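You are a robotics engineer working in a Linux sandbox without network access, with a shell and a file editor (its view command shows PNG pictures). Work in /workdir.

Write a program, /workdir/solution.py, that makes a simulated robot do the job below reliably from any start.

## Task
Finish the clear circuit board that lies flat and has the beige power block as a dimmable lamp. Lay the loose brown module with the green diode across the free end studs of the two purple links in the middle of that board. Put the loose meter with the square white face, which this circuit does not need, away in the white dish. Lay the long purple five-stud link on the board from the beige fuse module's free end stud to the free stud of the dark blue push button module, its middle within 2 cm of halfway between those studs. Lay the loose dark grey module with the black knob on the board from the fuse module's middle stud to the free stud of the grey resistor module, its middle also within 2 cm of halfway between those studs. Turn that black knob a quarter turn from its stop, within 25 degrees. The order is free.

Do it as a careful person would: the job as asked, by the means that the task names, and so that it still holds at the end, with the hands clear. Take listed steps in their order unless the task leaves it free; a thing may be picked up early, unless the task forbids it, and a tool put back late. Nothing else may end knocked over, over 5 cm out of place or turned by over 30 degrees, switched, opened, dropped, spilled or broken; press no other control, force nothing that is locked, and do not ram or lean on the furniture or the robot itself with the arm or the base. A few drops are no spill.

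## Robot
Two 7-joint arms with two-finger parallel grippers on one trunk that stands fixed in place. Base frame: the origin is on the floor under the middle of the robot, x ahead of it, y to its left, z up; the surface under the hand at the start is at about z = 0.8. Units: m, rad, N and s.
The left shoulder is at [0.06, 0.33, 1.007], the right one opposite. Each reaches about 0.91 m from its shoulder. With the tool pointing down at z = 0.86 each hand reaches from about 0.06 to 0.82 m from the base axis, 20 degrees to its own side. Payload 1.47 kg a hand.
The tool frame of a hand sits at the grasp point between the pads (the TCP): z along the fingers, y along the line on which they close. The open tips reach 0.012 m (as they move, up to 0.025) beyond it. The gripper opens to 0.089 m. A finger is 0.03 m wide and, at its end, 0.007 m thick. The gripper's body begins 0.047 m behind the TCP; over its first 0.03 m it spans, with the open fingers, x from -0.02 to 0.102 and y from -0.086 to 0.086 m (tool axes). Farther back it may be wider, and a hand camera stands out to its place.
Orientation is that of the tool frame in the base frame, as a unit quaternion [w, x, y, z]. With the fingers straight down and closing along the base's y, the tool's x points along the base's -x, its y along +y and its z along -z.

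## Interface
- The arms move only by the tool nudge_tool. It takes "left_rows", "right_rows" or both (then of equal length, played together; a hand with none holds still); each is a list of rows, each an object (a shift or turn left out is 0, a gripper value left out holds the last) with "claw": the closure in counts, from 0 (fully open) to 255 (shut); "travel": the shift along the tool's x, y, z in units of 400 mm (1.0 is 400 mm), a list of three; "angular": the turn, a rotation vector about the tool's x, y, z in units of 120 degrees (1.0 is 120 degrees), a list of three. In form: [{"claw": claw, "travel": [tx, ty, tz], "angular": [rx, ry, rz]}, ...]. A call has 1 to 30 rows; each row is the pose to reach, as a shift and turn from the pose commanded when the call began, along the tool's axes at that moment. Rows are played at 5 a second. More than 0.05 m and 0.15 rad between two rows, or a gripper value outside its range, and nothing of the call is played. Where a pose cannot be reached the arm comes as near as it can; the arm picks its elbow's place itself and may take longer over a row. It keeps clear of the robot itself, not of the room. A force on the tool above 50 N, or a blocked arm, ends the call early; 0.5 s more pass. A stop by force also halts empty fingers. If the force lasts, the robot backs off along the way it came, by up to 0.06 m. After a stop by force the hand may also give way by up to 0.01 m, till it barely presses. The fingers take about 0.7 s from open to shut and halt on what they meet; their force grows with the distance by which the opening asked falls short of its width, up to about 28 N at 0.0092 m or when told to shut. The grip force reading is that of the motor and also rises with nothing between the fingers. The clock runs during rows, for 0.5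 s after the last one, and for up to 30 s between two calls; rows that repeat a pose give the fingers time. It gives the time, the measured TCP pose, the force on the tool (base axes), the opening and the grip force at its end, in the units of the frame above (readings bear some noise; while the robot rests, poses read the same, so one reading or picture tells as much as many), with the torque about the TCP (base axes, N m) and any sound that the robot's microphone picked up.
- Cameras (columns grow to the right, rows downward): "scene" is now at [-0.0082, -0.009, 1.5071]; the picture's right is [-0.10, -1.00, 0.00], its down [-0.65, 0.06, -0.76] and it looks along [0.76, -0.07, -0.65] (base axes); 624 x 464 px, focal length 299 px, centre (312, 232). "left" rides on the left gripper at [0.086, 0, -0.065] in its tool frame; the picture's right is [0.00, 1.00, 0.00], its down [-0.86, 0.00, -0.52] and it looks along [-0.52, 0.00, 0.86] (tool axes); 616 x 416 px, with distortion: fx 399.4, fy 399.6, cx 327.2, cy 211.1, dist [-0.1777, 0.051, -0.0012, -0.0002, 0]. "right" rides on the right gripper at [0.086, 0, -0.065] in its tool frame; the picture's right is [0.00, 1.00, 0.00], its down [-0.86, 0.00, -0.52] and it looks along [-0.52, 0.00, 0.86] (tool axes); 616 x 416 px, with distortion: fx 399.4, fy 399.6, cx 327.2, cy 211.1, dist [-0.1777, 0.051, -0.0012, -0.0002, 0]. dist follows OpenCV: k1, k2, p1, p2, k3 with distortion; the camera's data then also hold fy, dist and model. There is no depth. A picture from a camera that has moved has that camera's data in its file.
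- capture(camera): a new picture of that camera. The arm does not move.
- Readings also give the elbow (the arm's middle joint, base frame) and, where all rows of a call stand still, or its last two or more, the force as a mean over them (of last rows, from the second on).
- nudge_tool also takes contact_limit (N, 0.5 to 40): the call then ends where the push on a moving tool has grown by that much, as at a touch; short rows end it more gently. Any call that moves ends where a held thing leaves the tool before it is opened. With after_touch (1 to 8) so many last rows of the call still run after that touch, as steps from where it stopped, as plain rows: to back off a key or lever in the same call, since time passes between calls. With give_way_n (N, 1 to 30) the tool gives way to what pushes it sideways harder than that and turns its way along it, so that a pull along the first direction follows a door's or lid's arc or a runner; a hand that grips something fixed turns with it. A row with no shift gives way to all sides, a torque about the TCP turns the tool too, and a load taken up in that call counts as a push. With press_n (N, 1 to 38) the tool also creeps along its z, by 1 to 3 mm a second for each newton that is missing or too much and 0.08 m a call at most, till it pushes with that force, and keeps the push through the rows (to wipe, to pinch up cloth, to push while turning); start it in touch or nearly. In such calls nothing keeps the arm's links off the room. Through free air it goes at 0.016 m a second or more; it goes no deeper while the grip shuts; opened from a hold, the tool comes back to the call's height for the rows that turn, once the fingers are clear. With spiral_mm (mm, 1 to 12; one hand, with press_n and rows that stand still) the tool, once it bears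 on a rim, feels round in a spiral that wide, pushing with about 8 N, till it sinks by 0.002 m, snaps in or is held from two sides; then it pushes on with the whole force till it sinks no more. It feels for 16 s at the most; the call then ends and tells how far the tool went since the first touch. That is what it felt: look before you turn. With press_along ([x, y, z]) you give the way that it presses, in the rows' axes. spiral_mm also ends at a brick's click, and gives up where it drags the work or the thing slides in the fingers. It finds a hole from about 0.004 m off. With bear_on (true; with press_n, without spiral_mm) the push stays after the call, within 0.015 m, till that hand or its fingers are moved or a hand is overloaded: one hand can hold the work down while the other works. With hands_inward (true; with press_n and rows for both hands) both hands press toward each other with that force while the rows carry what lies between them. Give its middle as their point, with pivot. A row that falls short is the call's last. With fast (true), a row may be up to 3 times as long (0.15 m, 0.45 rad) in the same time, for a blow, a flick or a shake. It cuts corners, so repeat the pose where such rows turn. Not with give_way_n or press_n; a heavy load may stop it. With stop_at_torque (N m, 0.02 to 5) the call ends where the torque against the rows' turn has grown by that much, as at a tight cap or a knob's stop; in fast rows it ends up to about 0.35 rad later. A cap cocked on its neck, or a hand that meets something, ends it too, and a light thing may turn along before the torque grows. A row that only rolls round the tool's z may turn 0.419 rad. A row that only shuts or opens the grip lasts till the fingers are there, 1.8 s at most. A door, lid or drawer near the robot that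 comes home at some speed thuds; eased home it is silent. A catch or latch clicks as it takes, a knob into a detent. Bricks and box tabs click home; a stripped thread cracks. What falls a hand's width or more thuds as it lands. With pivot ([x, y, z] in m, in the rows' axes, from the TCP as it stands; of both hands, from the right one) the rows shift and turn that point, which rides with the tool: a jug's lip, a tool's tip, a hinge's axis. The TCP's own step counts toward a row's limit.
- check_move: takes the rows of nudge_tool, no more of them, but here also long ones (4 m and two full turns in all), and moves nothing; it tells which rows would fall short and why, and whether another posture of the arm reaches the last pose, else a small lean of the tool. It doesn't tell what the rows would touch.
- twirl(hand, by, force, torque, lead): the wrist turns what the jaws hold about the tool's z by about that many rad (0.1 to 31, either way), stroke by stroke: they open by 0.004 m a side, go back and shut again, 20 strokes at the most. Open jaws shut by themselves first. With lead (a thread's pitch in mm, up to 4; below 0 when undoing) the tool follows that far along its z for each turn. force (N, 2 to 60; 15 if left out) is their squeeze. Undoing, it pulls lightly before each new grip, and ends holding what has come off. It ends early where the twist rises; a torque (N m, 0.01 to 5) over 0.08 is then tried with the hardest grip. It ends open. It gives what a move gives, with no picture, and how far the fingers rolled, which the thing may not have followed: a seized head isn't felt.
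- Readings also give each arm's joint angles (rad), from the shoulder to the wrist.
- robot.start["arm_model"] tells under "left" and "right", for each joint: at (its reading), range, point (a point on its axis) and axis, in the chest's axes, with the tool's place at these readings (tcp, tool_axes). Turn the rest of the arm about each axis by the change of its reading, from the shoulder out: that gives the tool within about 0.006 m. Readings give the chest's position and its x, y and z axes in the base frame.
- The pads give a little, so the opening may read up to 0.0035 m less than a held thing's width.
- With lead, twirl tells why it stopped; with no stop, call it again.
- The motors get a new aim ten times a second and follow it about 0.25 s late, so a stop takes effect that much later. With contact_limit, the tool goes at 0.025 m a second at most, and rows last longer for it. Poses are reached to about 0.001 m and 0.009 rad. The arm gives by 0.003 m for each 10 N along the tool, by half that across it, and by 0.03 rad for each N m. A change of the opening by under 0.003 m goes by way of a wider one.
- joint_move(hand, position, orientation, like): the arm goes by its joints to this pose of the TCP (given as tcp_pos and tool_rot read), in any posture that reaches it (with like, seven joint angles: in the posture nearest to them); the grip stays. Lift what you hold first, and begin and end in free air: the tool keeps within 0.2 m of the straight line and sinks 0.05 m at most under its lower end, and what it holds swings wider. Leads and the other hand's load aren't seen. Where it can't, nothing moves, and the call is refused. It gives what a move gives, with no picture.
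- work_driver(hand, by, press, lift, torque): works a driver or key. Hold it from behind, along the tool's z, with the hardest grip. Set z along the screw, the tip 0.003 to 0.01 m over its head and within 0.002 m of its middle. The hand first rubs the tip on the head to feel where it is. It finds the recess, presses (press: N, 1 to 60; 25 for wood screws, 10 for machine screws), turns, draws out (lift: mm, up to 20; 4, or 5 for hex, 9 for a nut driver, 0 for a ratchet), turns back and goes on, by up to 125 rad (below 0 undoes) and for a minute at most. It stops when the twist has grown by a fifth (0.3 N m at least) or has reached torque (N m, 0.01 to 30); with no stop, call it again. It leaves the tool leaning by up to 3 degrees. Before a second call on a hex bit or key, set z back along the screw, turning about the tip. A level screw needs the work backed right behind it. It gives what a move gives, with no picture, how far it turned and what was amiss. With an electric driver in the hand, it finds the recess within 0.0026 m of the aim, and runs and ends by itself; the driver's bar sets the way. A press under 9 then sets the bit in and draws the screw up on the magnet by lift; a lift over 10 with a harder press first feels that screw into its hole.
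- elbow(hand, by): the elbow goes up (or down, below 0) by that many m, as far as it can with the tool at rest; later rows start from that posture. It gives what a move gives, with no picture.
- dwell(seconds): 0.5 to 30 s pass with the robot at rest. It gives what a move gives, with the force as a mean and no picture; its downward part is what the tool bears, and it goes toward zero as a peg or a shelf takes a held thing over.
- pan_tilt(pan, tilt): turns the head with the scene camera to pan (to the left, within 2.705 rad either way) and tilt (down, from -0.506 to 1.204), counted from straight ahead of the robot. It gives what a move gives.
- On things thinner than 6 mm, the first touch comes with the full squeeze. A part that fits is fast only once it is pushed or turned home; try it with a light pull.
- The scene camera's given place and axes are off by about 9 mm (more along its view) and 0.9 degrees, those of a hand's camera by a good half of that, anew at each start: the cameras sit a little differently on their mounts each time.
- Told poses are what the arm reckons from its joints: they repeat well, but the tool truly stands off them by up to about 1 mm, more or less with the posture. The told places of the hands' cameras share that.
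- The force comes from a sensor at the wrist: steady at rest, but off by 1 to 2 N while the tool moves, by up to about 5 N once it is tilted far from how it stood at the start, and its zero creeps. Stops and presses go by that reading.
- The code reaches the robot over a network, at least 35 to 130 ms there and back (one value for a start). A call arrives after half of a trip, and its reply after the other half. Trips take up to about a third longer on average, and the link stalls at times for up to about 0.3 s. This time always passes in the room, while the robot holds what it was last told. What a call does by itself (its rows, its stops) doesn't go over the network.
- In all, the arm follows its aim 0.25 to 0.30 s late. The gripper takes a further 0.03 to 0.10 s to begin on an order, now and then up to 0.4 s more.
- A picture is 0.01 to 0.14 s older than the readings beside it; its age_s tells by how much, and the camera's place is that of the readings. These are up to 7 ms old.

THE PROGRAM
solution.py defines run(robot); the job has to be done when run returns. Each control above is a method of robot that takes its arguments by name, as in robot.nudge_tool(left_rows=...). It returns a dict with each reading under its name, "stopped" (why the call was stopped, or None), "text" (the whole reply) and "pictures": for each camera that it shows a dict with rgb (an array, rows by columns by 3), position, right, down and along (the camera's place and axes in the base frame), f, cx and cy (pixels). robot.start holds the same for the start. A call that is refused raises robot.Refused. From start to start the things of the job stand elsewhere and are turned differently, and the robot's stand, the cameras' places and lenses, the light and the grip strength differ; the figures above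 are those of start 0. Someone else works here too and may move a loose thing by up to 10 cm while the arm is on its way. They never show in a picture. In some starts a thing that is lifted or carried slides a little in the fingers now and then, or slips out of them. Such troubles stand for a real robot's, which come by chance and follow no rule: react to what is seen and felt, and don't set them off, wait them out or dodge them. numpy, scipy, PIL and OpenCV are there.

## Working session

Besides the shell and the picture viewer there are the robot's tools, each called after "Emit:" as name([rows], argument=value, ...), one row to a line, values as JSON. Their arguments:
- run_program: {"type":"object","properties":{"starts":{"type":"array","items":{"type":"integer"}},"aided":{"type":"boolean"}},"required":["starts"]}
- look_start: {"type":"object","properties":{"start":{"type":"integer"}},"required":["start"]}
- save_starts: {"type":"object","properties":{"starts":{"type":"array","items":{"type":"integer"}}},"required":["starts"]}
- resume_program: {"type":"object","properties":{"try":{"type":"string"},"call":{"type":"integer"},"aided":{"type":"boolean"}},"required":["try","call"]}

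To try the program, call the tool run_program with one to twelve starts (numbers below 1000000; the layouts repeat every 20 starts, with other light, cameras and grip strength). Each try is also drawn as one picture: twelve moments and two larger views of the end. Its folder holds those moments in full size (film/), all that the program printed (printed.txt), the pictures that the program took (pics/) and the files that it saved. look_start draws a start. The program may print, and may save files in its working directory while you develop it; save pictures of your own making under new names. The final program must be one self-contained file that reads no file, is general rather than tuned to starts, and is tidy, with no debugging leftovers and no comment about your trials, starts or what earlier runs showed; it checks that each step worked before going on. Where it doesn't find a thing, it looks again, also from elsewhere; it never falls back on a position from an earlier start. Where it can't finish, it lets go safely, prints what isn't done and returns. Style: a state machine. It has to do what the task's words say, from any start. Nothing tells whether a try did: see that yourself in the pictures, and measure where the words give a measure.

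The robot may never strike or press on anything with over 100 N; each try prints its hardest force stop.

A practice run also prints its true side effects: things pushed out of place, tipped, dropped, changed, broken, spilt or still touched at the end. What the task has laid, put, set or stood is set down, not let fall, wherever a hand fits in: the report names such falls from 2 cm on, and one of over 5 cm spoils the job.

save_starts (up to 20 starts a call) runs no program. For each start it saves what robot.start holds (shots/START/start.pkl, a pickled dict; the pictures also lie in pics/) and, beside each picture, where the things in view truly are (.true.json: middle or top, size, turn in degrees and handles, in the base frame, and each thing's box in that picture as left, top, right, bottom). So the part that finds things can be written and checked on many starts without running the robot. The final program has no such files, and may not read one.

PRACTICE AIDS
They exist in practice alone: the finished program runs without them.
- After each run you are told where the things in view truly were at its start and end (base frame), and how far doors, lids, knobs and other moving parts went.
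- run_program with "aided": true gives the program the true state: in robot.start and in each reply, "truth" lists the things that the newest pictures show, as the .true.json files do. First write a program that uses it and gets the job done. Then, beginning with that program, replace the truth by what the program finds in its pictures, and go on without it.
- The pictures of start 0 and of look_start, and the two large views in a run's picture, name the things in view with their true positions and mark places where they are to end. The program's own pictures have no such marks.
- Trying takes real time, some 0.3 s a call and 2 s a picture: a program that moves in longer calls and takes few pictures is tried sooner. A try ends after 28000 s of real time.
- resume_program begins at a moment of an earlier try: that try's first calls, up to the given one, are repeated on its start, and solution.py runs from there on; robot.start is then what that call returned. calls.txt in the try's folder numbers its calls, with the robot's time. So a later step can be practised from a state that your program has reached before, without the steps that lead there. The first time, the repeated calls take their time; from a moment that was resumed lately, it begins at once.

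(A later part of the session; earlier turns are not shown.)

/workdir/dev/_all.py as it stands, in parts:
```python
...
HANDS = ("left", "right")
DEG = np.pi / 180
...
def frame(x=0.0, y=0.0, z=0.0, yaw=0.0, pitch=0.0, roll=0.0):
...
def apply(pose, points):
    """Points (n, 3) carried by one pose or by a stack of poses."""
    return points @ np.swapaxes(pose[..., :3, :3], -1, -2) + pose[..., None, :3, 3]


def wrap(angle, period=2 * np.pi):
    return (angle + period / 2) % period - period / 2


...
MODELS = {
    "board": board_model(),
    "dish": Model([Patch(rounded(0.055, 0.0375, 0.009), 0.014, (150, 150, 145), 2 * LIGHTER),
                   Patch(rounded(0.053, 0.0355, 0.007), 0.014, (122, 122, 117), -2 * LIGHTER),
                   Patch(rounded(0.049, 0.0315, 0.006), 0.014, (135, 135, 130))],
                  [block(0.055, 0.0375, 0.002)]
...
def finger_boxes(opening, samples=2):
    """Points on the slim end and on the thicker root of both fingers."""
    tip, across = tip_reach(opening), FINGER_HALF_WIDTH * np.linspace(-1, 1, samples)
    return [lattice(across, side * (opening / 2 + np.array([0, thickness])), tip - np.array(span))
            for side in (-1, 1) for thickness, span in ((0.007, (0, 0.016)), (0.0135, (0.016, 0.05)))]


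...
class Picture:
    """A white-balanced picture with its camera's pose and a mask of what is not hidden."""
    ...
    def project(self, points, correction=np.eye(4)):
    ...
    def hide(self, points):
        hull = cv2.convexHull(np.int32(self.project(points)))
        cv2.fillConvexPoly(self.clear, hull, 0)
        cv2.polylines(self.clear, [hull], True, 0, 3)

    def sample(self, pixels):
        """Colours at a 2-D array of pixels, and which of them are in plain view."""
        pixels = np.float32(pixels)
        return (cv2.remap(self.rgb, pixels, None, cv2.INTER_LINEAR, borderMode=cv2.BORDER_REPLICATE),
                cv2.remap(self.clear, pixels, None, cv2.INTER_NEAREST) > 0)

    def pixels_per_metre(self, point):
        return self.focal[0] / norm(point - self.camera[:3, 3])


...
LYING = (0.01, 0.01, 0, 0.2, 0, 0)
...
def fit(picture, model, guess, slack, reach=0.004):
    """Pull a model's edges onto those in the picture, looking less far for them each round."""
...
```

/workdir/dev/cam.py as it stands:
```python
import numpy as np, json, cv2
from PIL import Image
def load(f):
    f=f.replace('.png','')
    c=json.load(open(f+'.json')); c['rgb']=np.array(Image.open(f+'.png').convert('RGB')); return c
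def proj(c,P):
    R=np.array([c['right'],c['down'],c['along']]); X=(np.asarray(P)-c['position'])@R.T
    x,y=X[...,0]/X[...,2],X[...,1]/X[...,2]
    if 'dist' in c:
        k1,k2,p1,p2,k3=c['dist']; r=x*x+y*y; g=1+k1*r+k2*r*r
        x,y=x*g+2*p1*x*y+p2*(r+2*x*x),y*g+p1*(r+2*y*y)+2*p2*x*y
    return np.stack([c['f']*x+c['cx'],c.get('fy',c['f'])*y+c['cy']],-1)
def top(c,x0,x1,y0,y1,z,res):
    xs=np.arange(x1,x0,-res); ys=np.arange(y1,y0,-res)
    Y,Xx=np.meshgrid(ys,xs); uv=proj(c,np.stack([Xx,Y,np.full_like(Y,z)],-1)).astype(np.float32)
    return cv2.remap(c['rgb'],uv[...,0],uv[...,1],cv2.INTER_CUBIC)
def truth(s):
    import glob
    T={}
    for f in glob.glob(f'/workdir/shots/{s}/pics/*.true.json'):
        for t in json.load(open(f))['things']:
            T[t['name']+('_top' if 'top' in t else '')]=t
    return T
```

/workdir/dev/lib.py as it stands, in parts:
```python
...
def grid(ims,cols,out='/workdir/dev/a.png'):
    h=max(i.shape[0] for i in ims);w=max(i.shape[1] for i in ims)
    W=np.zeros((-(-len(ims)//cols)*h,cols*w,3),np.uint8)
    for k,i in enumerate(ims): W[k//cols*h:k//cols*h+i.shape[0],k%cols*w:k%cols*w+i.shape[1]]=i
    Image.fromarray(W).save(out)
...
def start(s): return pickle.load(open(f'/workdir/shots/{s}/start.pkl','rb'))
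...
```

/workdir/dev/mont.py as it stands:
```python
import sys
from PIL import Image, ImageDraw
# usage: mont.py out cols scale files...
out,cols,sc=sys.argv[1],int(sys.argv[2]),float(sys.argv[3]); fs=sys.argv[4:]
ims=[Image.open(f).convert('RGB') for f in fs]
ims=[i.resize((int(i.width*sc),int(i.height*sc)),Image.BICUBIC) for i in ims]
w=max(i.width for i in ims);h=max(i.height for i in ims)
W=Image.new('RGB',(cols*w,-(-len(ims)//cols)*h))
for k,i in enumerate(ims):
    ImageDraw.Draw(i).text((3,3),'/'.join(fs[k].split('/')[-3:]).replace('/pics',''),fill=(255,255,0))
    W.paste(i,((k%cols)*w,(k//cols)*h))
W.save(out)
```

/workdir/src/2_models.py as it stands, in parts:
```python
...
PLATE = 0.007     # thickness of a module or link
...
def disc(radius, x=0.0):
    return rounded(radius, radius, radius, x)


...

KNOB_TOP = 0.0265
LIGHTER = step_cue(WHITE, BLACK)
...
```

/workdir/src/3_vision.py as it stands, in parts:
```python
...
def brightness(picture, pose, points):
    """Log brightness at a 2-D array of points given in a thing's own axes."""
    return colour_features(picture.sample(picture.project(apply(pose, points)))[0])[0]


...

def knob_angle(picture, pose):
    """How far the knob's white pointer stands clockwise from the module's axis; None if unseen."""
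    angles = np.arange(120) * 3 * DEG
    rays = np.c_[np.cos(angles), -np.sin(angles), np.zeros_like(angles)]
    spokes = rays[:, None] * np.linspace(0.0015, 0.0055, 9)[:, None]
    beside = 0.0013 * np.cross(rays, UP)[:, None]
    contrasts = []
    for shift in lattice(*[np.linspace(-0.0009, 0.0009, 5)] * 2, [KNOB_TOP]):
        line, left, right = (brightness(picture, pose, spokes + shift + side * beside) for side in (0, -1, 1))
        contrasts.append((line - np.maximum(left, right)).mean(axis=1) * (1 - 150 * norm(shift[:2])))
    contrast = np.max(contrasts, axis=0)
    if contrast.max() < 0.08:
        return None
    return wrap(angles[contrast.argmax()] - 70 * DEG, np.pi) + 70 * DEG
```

View /workdir/runs/008_start1/film.png

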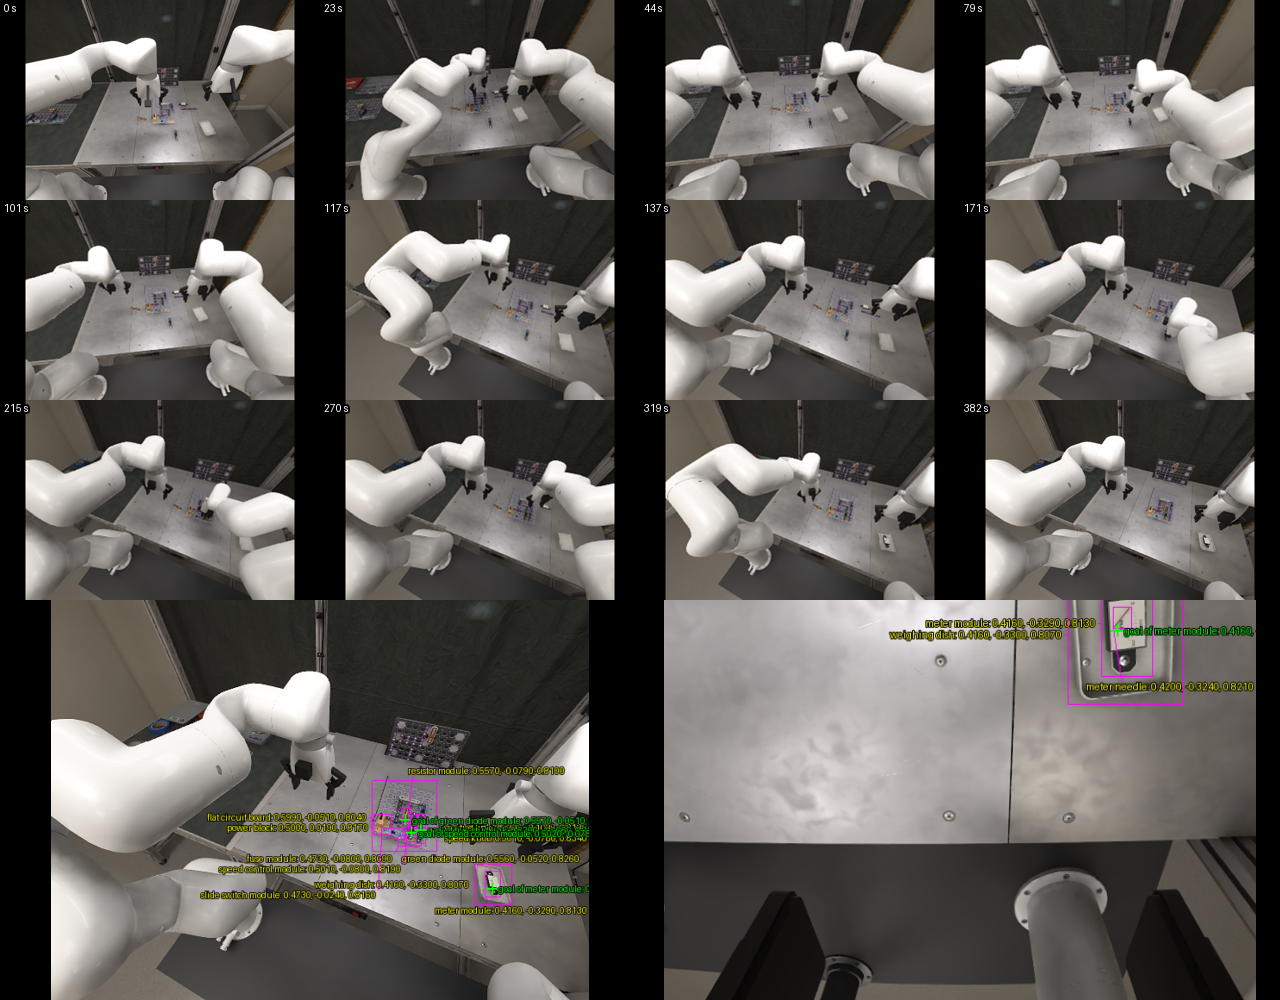

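```bash
cd /workdir && ls runs/008_start1 runs/008_start1/pics | head -120 | tr '\n' ' '; grep -n -A12 "== find link call 38" runs/008_start1/printed.txt | cut -c1-200; cat > dev/logs.py <<'E'
from lib import *
def run_dir(run): return glob.glob(f'/workdir/runs/{int(run):03d}_*')[0]
def pics(run):
    """all hand pictures of a run with their logged info"""
    d=run_dir(run); log=pickle.load(open(d+'/log.pkl','rb'))
    files=sorted(f[:-4] for f in glob.glob(d+'/pics/*.png'))
    caps=[n for n,k,_ in log if k=='capture']
    files=files[-len(caps):]
    info={n:v for n,k,v in log if k=='pic'}
    for n,f in zip(caps,files):
        yield n,f,info.get(n)
def mkpic(f,i):
    c=load(f)
    if i is None: return Picture(c)
    p=Picture(c,i['corr'])
    for box in finger_boxes(i['opening']): p.hide(apply(i['pose'],box))
    return p
def crop(p,pt,half=.05,size=400,rgb=None):
    c=p.project(np.array([pt]))[0]; r=half*p.pixels_per_metre(np.array(pt))
    s=size/2/r; M=np.float32([[s,0,size/2-s*c[0]],[0,s,size/2-s*c[1]]])
    im=cv2.warpAffine(np.uint8(np.clip(p.rgb,0,255)),M,(size,size),flags=cv2.INTER_CUBIC)
    return im,(lambda P: p.project(P)@M[:,:2].T+M[:,2])
E
cd dev && python3 -c "
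from logs import *
ims=[]
for n,f,i in pics(8):
    if i and i['part']=='dimmer':
        p=mkpic(f,i); t=i['truth'].get('speed knob'); print(n,f[-10:],i['state'],t and t['centre'],t and t['now'],t and t['size'])
        if t:
            im,pr=crop(p,t['centre'],.03,380); im=np.uint8(255*(im/255)**.6); cv2.putText(im,str(n),(5,20),0,.7,(255,255,0),2); ims.append(im)
grid(ims,4)
"
```

```text
runs/008_start1: calls.txt film film.png log.pkl pics printed.txt solution.py  runs/008_start1/pics: 000_left.json 000_left.png 000_right.json 000_right.png 000_scene.json 000_scene.png 006_scene.json 006_scene.png 014_left.json 014_left.png 016_left.json 016_left.png 019_left.json 019_left.png 031_right.json 031_right.png 034_right.json 034_right.png 036_right.json 036_right.png 042_right.json 042_right.png 047_right.json 047_right.png 062_left.json 062_left.png 074_scene.json 074_scene.png 078_scene.json 078_scene.png 087_left.json 087_left.png 103_right.json 103_right.png 110_right.json 110_right.png 117_right.json 117_right.png 127_right.json 127_right.png 131_right.json 131_right.png 138_right.json 138_right.png 142_right.json 142_right.png 144_right.json 144_right.png 151_right.json 151_right.png 154_right.json 154_right.png 161_right.json 161_right.png 169_right.json 169_right.png 174_right.json 174_right.png 181_right.json 181_right.png 184_right.json 184_right.png 187_right.json 187_right.png 189_right.json 189_right.png 195_right.json 195_right.png 201_right.json 201_right.png 208_right.json 208_right.png 213_right.json 213_right.png 215_right.json 215_right.png 217_right.json 217_right.png 225_right.json 225_right.png 235_left.json 235_left.png 241_left.json 241_left.png 248_left.json 248_left.png 250_left.json 250_left.png 258_left.json 258_left.png 267_right.json 267_right.png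 269_right.json 269_right.png 275_right.json 275_right.png 23:== find link call 38 t=74.8 cpu=28
24-        matches link [(0.7, 0.974, 0.079, 5), (0.69, 1.061, 0.004, 90), (0.67, 0.601, -0.042, 100), (0.66, 0.977, -0.01, 0)]
25-        matches link []
26-    [50] locate link False
27-        matches link [(0.72, 0.965, 0.076, 5), (0.7, 1.055, 0.007, 90), (0.68, 0.598, -0.045, 90), (0.68, 1.066, 0.091, 5)]
28-        matches link [(0.76, 0.61, -0.21, 90), (0.68, 1.078, 0.091, 0), (0.67, 0.98, 0.085, 5), (0.66, 0.61, -0.239, 90)]
29-        matches link [(0.85, 0.595, -0.241, 90), (0.69, 0.595, -0.27, 90), (0.68, 0.595, -0.214, 90), (0.54, 0.595, -0.186, 90)]
30-        refine link [ 594.5 -241.5  800.    89.8    0.     0. ] sup 0.98 vis 1.00
31-        refine link [ 594.2 -269.6  800.    89.5    0.     0. ] sup 0.69 vis 1.00
32-        refine link [ 594.5 -213.8  800.    89.7    0.     0. ] sup 0.64 vis 1.00
33-        refine link [ 594.6 -185.3  802.2   89.3   -4.3    4.6] sup 0.50 vis 1.00
34-    [71] locate link True [ 594.5 -241.5  800.    89.8    0.     0. ] ERR [-0.5  0.5  0. ] yaw -0.2 tilt 0.0/0  home False 
35-== find meter call 71 t=122.8 cpu=38Traceback (most recent call last):
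  File "<string>", line 6, in <module>
    p=mkpic(f,i); t=i['truth'].get('speed knob'); print(n,f[-10:],i['state'],t and t['centre'],t and t['now'],t and t['size'])
                                                                                                                    ~^^^^^^^^
KeyError: 'size'
```

View /workdir/dev/a.png

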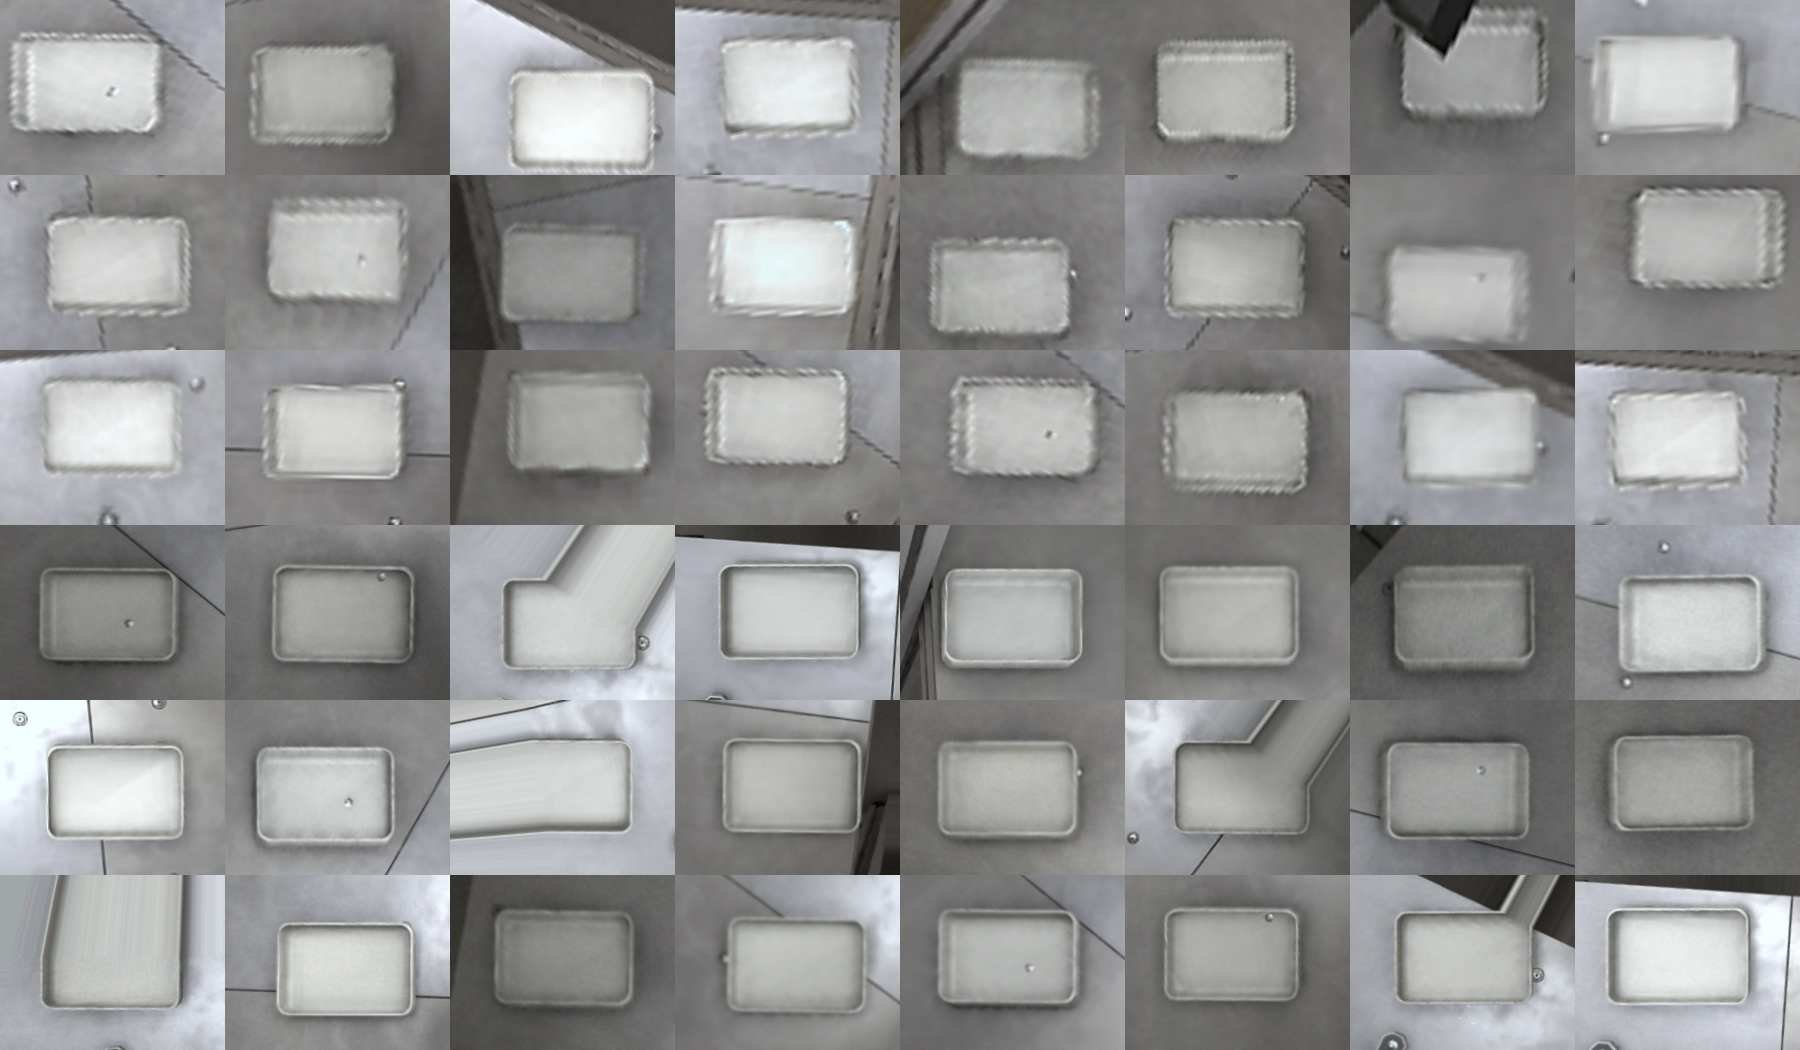

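```bash
cd /workdir/dev && python3 -c "
from logs import *
ims=[]
for n,f,i in pics(8):
    if i and i['part']=='dimmer':
        p=mkpic(f,i); t=i['truth'].get('speed knob'); print(n,f[-10:],i['state'],t and t['centre'],t and t['now'])
        if t:
            im,pr=crop(p,t['centre'],.03,380); im=np.uint8(255*(im/255)**.6); cv2.putText(im,str(n),(5,20),0,.7,(255,255,0),2); ims.append(im); last=i
grid(ims,4)
print(last['truth']['speed knob'],last['truth']['speed control module'])
"
```

```text
38 /047_right find [0.37, -0.11, 0.821] 0.0
96 /117_right approach [0.37, -0.11, 0.821] 0.0
104 /127_right turn_knob [0.37, -0.11, 0.821] 92.5
108 /131_right approach [0.37, -0.11, 0.821] 92.5
114 /138_right grasp [0.369, -0.109, 0.862] 92.5
117 /142_right align [0.502, -0.08, 0.876] 92.5
119 /144_right align [0.501, -0.079, 0.843] 92.5
125 /151_right find [0.502, -0.079, 0.834] 92.5
128 /154_right approach [0.502, -0.079, 0.834] 92.5
134 /161_right grasp [0.502, -0.079, 0.874] 92.5
141 /169_right find [0.501, -0.078, 0.834] 92.5
231 /267_right find [0.501, -0.078, 0.834] 92.5
{'name': 'speed knob', 'centre': [0.501, -0.078, 0.834], 'handles': [[0.501, -0.078, 0.836]], 'moves': 'turns', 'axis': [0.0, -0.13, -0.99], 'pivot': [0.501, -0.078, 0.835], 'now': 92.5, 'shut_open': [0.0, 180.0]} {'name': 'speed control module', 'centre': [0.501, -0.08, 0.819], 'size': [0.077, 0.021, 0.012], 'yaw': 0.0, 'tilt': 7, 'foot_top_z': [0.812, 0.827]}
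```

View /workdir/dev/a.png

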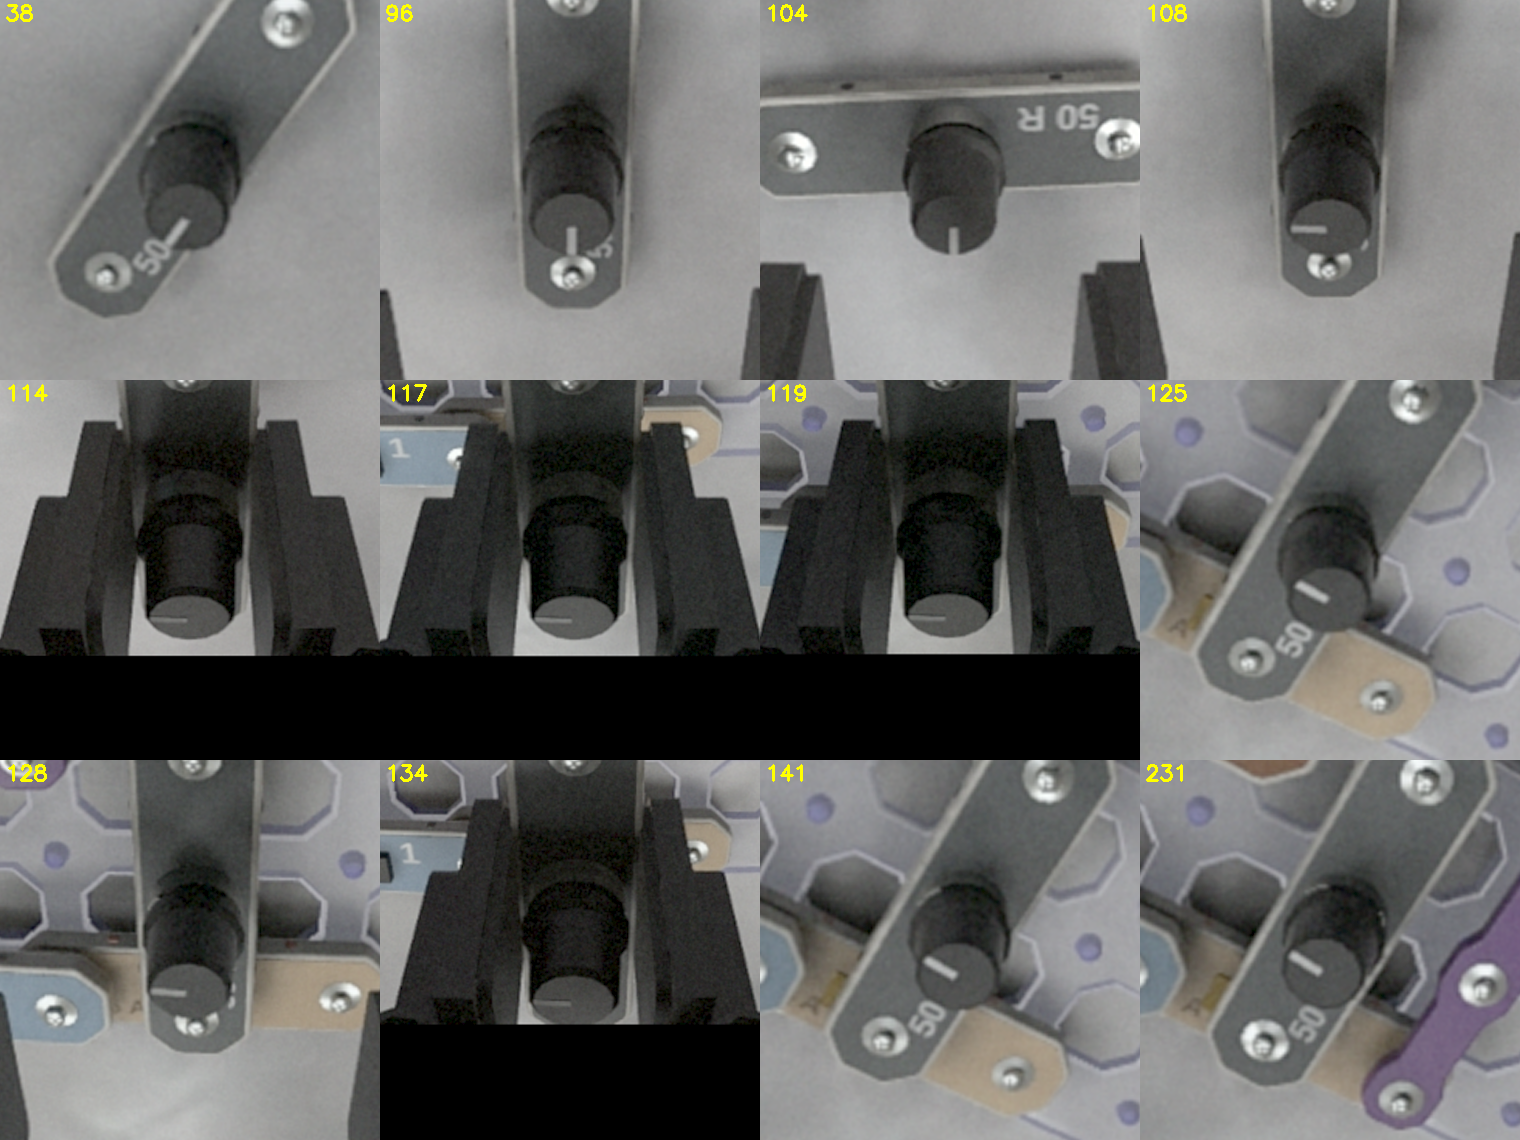

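```bash
cd /workdir/dev && python3 -c "
from logs import *
ims=[]
for n,f,i in pics(8):
    if n in (38,96,104,108):
        p=mkpic(f,i); g=i['poses'].get('dimmer',frame(.37,-.11,.8)); P=fit(p,MODELS['dimmer'],g,LYING).pose
        for z in (.0265,.028,.0295,.031):
            xs,ys=np.meshgrid(np.linspace(-.012,.012,300),np.linspace(.012,-.012,300))
            im=p.sample(p.project(apply(P,np.stack([xs,ys,xs*0+z],-1))))[0]; im=np.uint8(255*np.clip(im/255,0,1)**.6)
            cv2.circle(im,(150,150),75,(0,255,0),1); cv2.circle(im,(150,150),2,(255,0,0),1)
            ims.append(im)
grid(ims,4)
"
```

```text
(no output)
```

View /workdir/dev/a.png

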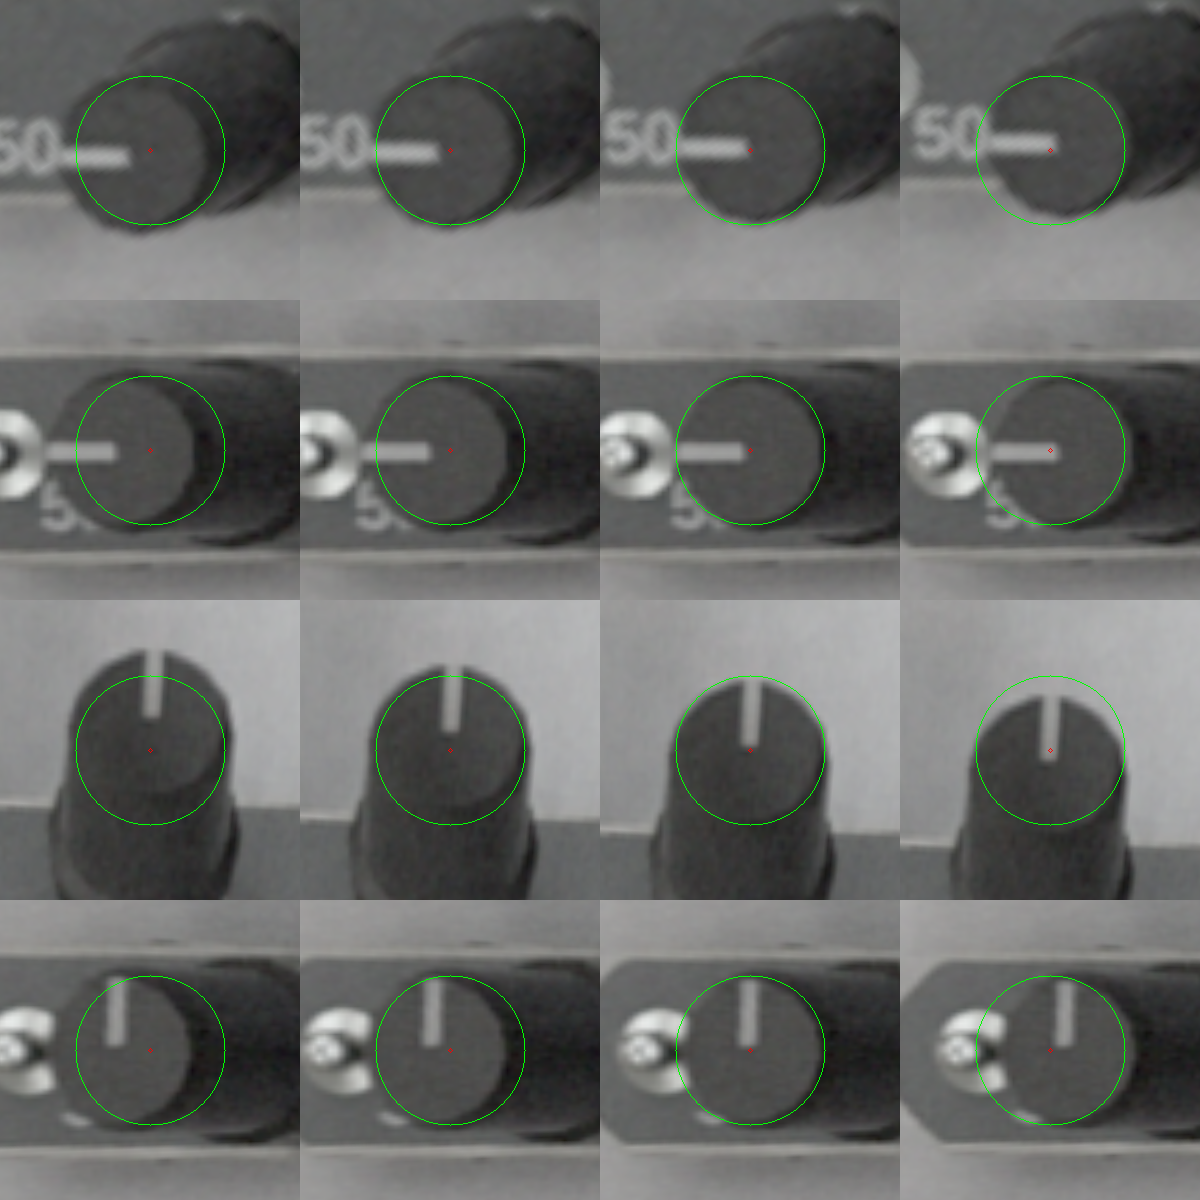

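```bash
cd /workdir/dev && python3 mont.py a.png 2 1.5 ../runs/008_start1/pics/006_scene.png ../runs/008_start1/pics/074_scene.png ../runs/008_start1/pics/078_scene.png ../runs/008_start1/pics/034_right.png
```

```text
(no output)
```

View /workdir/dev/a.png

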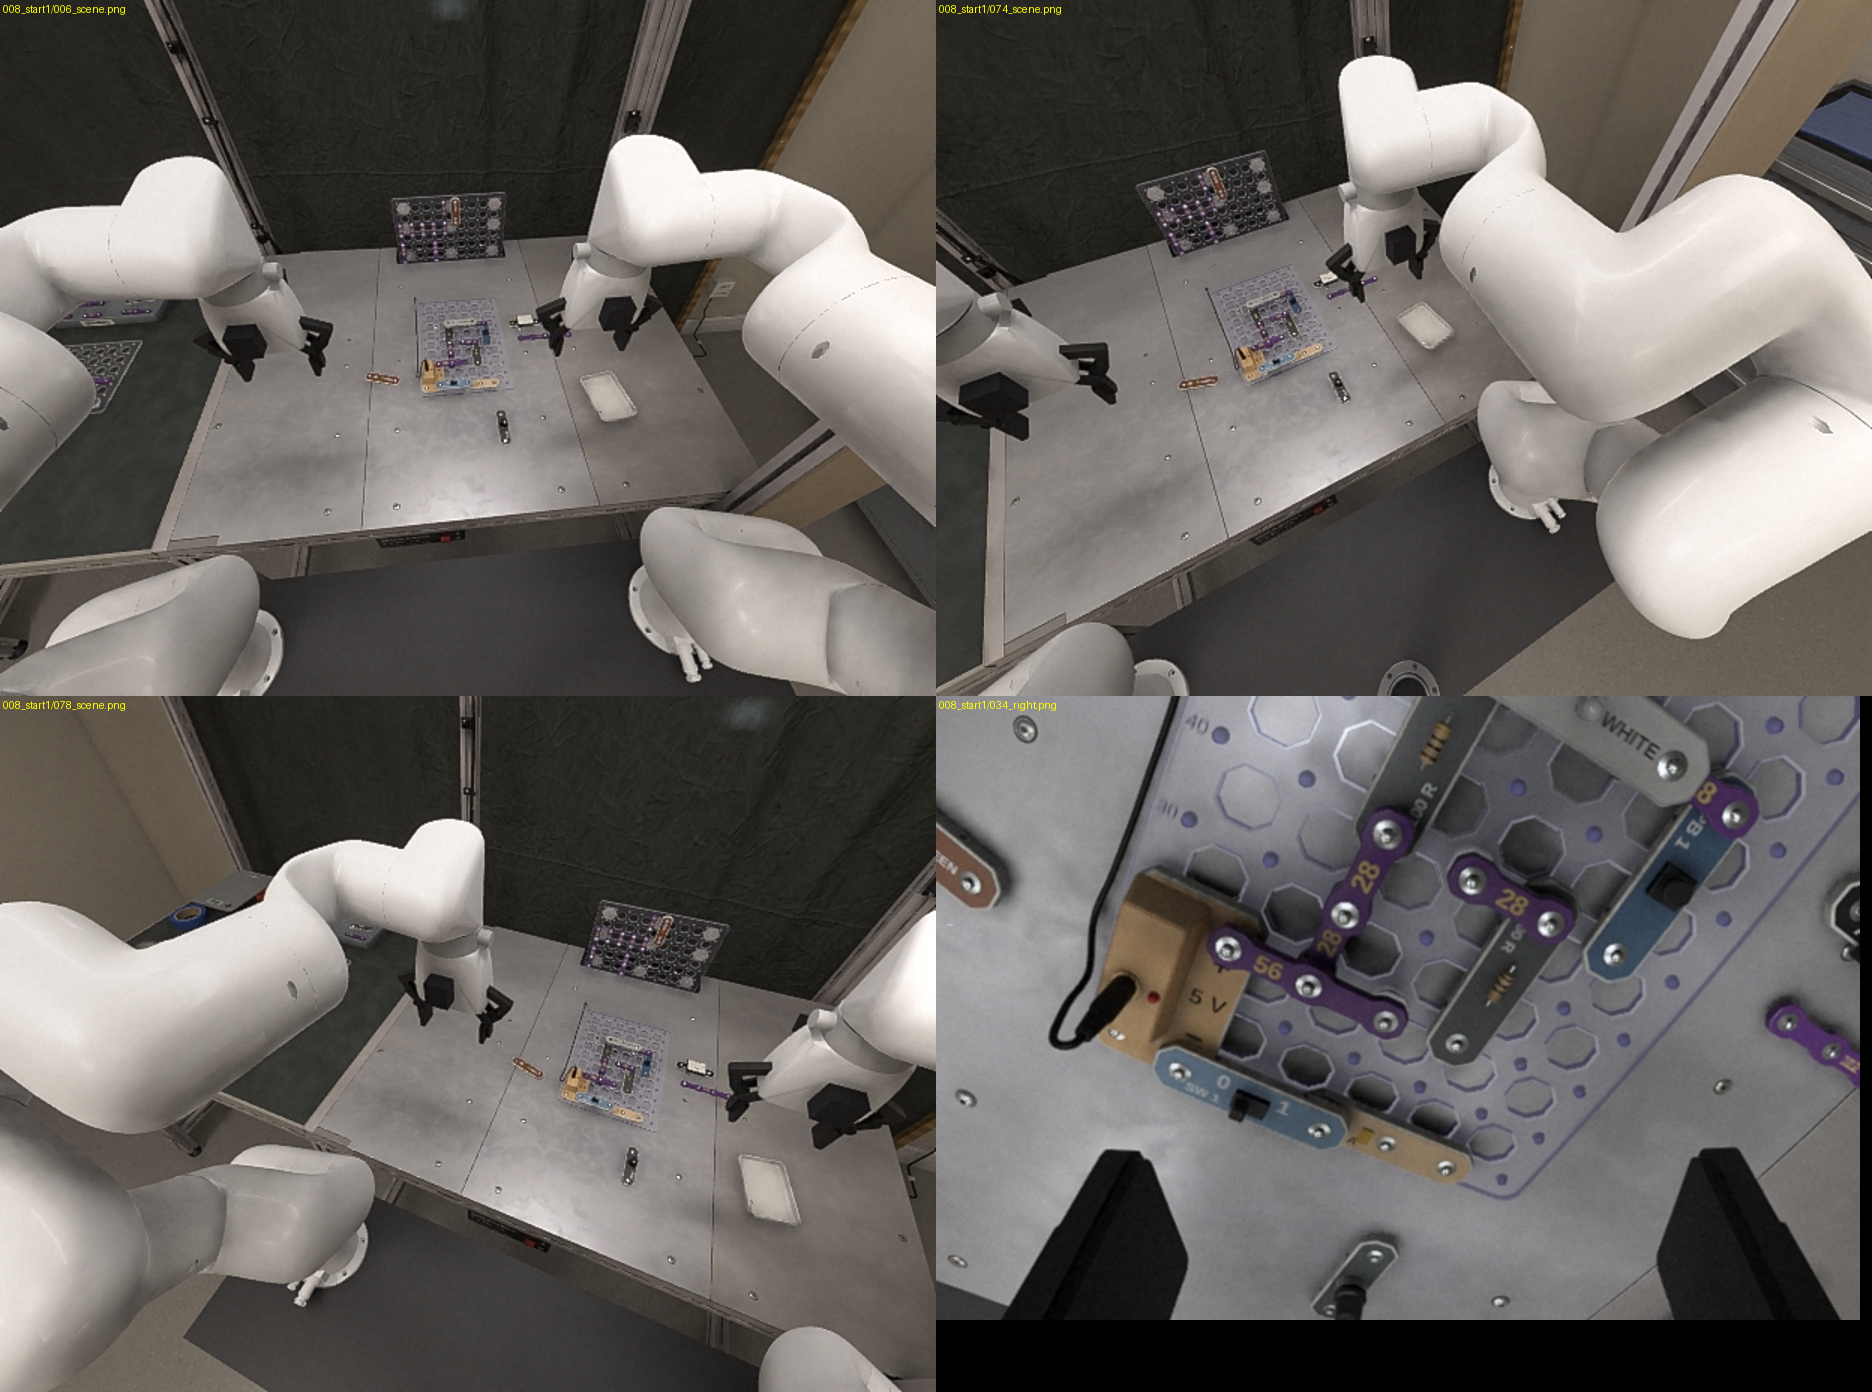

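```bash
cd /workdir && grep -A6 "== find dimmer call 122\|== approach dimmer call 125\|== find dimmer call 138" runs/008_start1/printed.txt | cut -c1-200; cd dev; python3 -c "
from lib import *
z=np.array([[start(s)[h+'_tcp_pos'] for h in HANDS] for s in range(40)]); print(z.min(0),z.max(0))
print(set(truth(s)['speed knob']['now'] for s in range(40) if 'speed knob' in truth(s)))
"
cd /workdir && python3 - <<'E'
import re
def sub(f,a,b):
    s=open(f).read(); assert s.count(a)==1,(f,a,s.count(a)); open(f,'w').write(s.replace(a,b))
sub('src/2_models.py','KNOB_TOP = 0.0265','KNOB_TOP = 0.0293')
s=open('src/3_vision.py').read()
i=s.index('def knob_angle')
s=s[:i]+'''def read_knob(picture, pose):
    """The clockwise turn of the knob's white pointer from the module's axis, and the knob's lean.

    The pointer is the bright bar from the middle to the rim of an even, dark disc. Gives None if
    there is no such thing.
    """
    cell = 0.0002
    xs, ys = np.meshgrid(*[np.arange(-65, 66) * cell] * 2)
    view = brightness(picture, pose, np.stack([xs, ys, np.full_like(xs, KNOB_TOP)], -1))
    x, y = xs[38:-38, 38:-38], ys[38:-38, 38:-38]
    within = np.uint8((np.abs(xs) < 0.004) & (np.abs(ys) < 0.0075))
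    readings = []
    for angle in np.arange(0, 360, 3) * DEG:
        ahead, aside = x * np.cos(angle) - y * np.sin(angle), x * np.sin(angle) + y * np.cos(angle)
        distance, top = np.hypot(np.minimum(ahead - 0.001, 0), aside), np.hypot(x, y) < 0.0052
        levels, spreads = [], []
        for weight in (top * np.clip(2 - distance / 0.0003, 0, 1), top * np.clip(distance / 0.0003 - 3.5, 0, 1)):
            mean, square = (cv2.filter2D(image, -1, weight / weight.sum()) for image in (view, view ** 2))
            levels.append(mean)
            spreads.append(np.sqrt(np.maximum(square - mean ** 2, 0)))
        _, contrast, _, (_, row) = cv2.minMaxLoc(levels[0] - levels[1] - spreads[0] - 2 * spreads[1], within)
        readings.append((contrast, angle, ys[row, 0]))
    contrast, angle, offset = max(readings)
    if contrast < 0.03:
        return None
    return wrap(angle - 70 * DEG, np.pi) + 70 * DEG, np.arcsin(offset / (KNOB_TOP - PLATE))


'''
open('src/3_vision.py','w').write(s)
E
cd dev; python3 -c "
from logs import *
for n,f,i in pics(8):
    if i and i['part']=='dimmer' and not i['load']:
        p=mkpic(f,i); t=i['truth']['speed control module']; g=frame(*t['centre'][:2],.8 if t['centre'][2]<.81 else .813,t['yaw']*DEG)
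        s=fit(p,MODELS['dimmer'],g,LYING); t0=time.time(); r=read_knob(p,s.pose); print(n,round(s.support,2),r and np.round(np.array(r)/DEG,1),i['truth']['speed knob']['now'],t['tilt'],round(time.time()-t0,2))
"
```

```text
== find dimmer call 122 t=202.6 cpu=46
        matches dimmer [(0.64, 0.495, -0.083, 0)]
        refine dimmer [500.1 -79.2 809.9   0.2   1.6   3.5] sup 0.93 vis 1.00
    [125] locate dimmer True [500.1 -79.2 809.9   0.2   1.6   3.5] ERR [-1.7 -0.6 -3.1] yaw 0.2 tilt 3.9/1 92.5 home True knob 68.99999999999996
== plan dimmer call 125 t=205.3 cpu=46
    pick right [ 0.   0.  26.5  0.   0.   0. ] 0.035 
== approach dimmer call 125 t=205.3 cpu=47
        matches dimmer [(0.7, 0.496, -0.078, 0), (0.6, 0.544, -0.082, 80), (0.52, 0.511, -0.079, 90)]
        refine dimmer [501.9 -78.5 808.9   0.3  -6.5   1.2] sup 0.78 vis 1.00
        refine dimmer [548.6 -84.1 818.8  81.4   1.8  -0.4] sup 0.18 vis 1.00
        refine dimmer [528.  -81.5 829.9  90.9   0.6   4.3] sup 0.29 vis 1.00
    [128] locate dimmer True [501.9 -78.5 808.9   0.3  -6.5   1.2] ERR [-0.8  0.3 -4.2] yaw 0.3 tilt 6.6/1 92.5 home True knob 68.99999999999996
== grasp dimmer call 128 t=208.8 cpu=47
--
== find dimmer call 138 t=229.2 cpu=48
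        matches dimmer [(0.64, 0.496, -0.083, 0)]
        refine dimmer [500.7 -79.9 810.7   0.3   0.8   2.9] sup 0.94 vis 1.00
    [141] locate dimmer True [500.7 -79.9 810.7   0.3   0.8   2.9] ERR [-0.3 -0.2 -2.3] yaw 0.3 tilt 3.0/8 92.5 home True knob 74.99999999999999
== plan link call 141 t=231.9 cpu=49
    pick right [ 28.    0.   28.7   0.  -10.    0. ] 0.028 
== approach link call 141 t=231.9 cpu=49
[[ 0.3649  0.0047  1.0539]
 [ 0.3115 -0.3658  1.0772]] [[ 0.4997  0.6601  1.1776]
 [ 0.4409 -0.1599  1.1805]]
{0.0}
38 0.85 [0. 0.] 0.0 0 0.75
96 0.91 [ 0.  -0.5] 0.0 0 0.65
104 0.92 [93.   0.5] 92.5 0 0.73
108 0.95 [90.  0.] 92.5 0 0.72
125 0.73 [90.  -0.5] 92.5 1 0.65
128 0.96 [90. -1.] 92.5 1 0.72
141 0.85 [96.   2.1] 92.5 8 0.72
231 0.95 [99.   8.3] 92.5 7 0.69
```

```bash
cd /workdir/dev; cat >> logs.py <<'E'
def rect(p,n,P,z=PLATE,sc=10000,pad=.006,gamma=.7):
    m=MODELS[n]; hx,hy=m.half+pad
    xs,ys=np.meshgrid(np.arange(-hx,hx,1/sc),np.arange(hy,-hy,-1/sc))
    im=p.sample(p.project(apply(P,np.stack([xs,ys,xs*0+z],-1))))[0]; im=np.uint8(255*np.clip(im/255,0,1)**gamma)
    for q in m.points:
        if abs(q[2]-z)<.001: cv2.circle(im,(int(round((q[0]+hx)*sc)),int(round((hy-q[1])*sc))),2,(0,255,0),-1)
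    return im
E
python3 -c "
from logs import *
ims=[]
for n,f,i in pics(8):
    if i and i['part']=='dimmer' and not i['load']:
        p=mkpic(f,i); t=i['truth']['speed control module']; g=frame(*t['centre'][:2],.8 if t['centre'][2]<.81 else .813,t['yaw']*DEG)
        s=fit(p,MODELS['dimmer'],g,LYING); im=rect(p,'dimmer',s.pose); cv2.putText(im,f'{n} {s.support:.2f}',(5,20),0,.7,(255,255,0),2); ims.append(im)
grid(ims,2)
"
```

```text
(no output)
```

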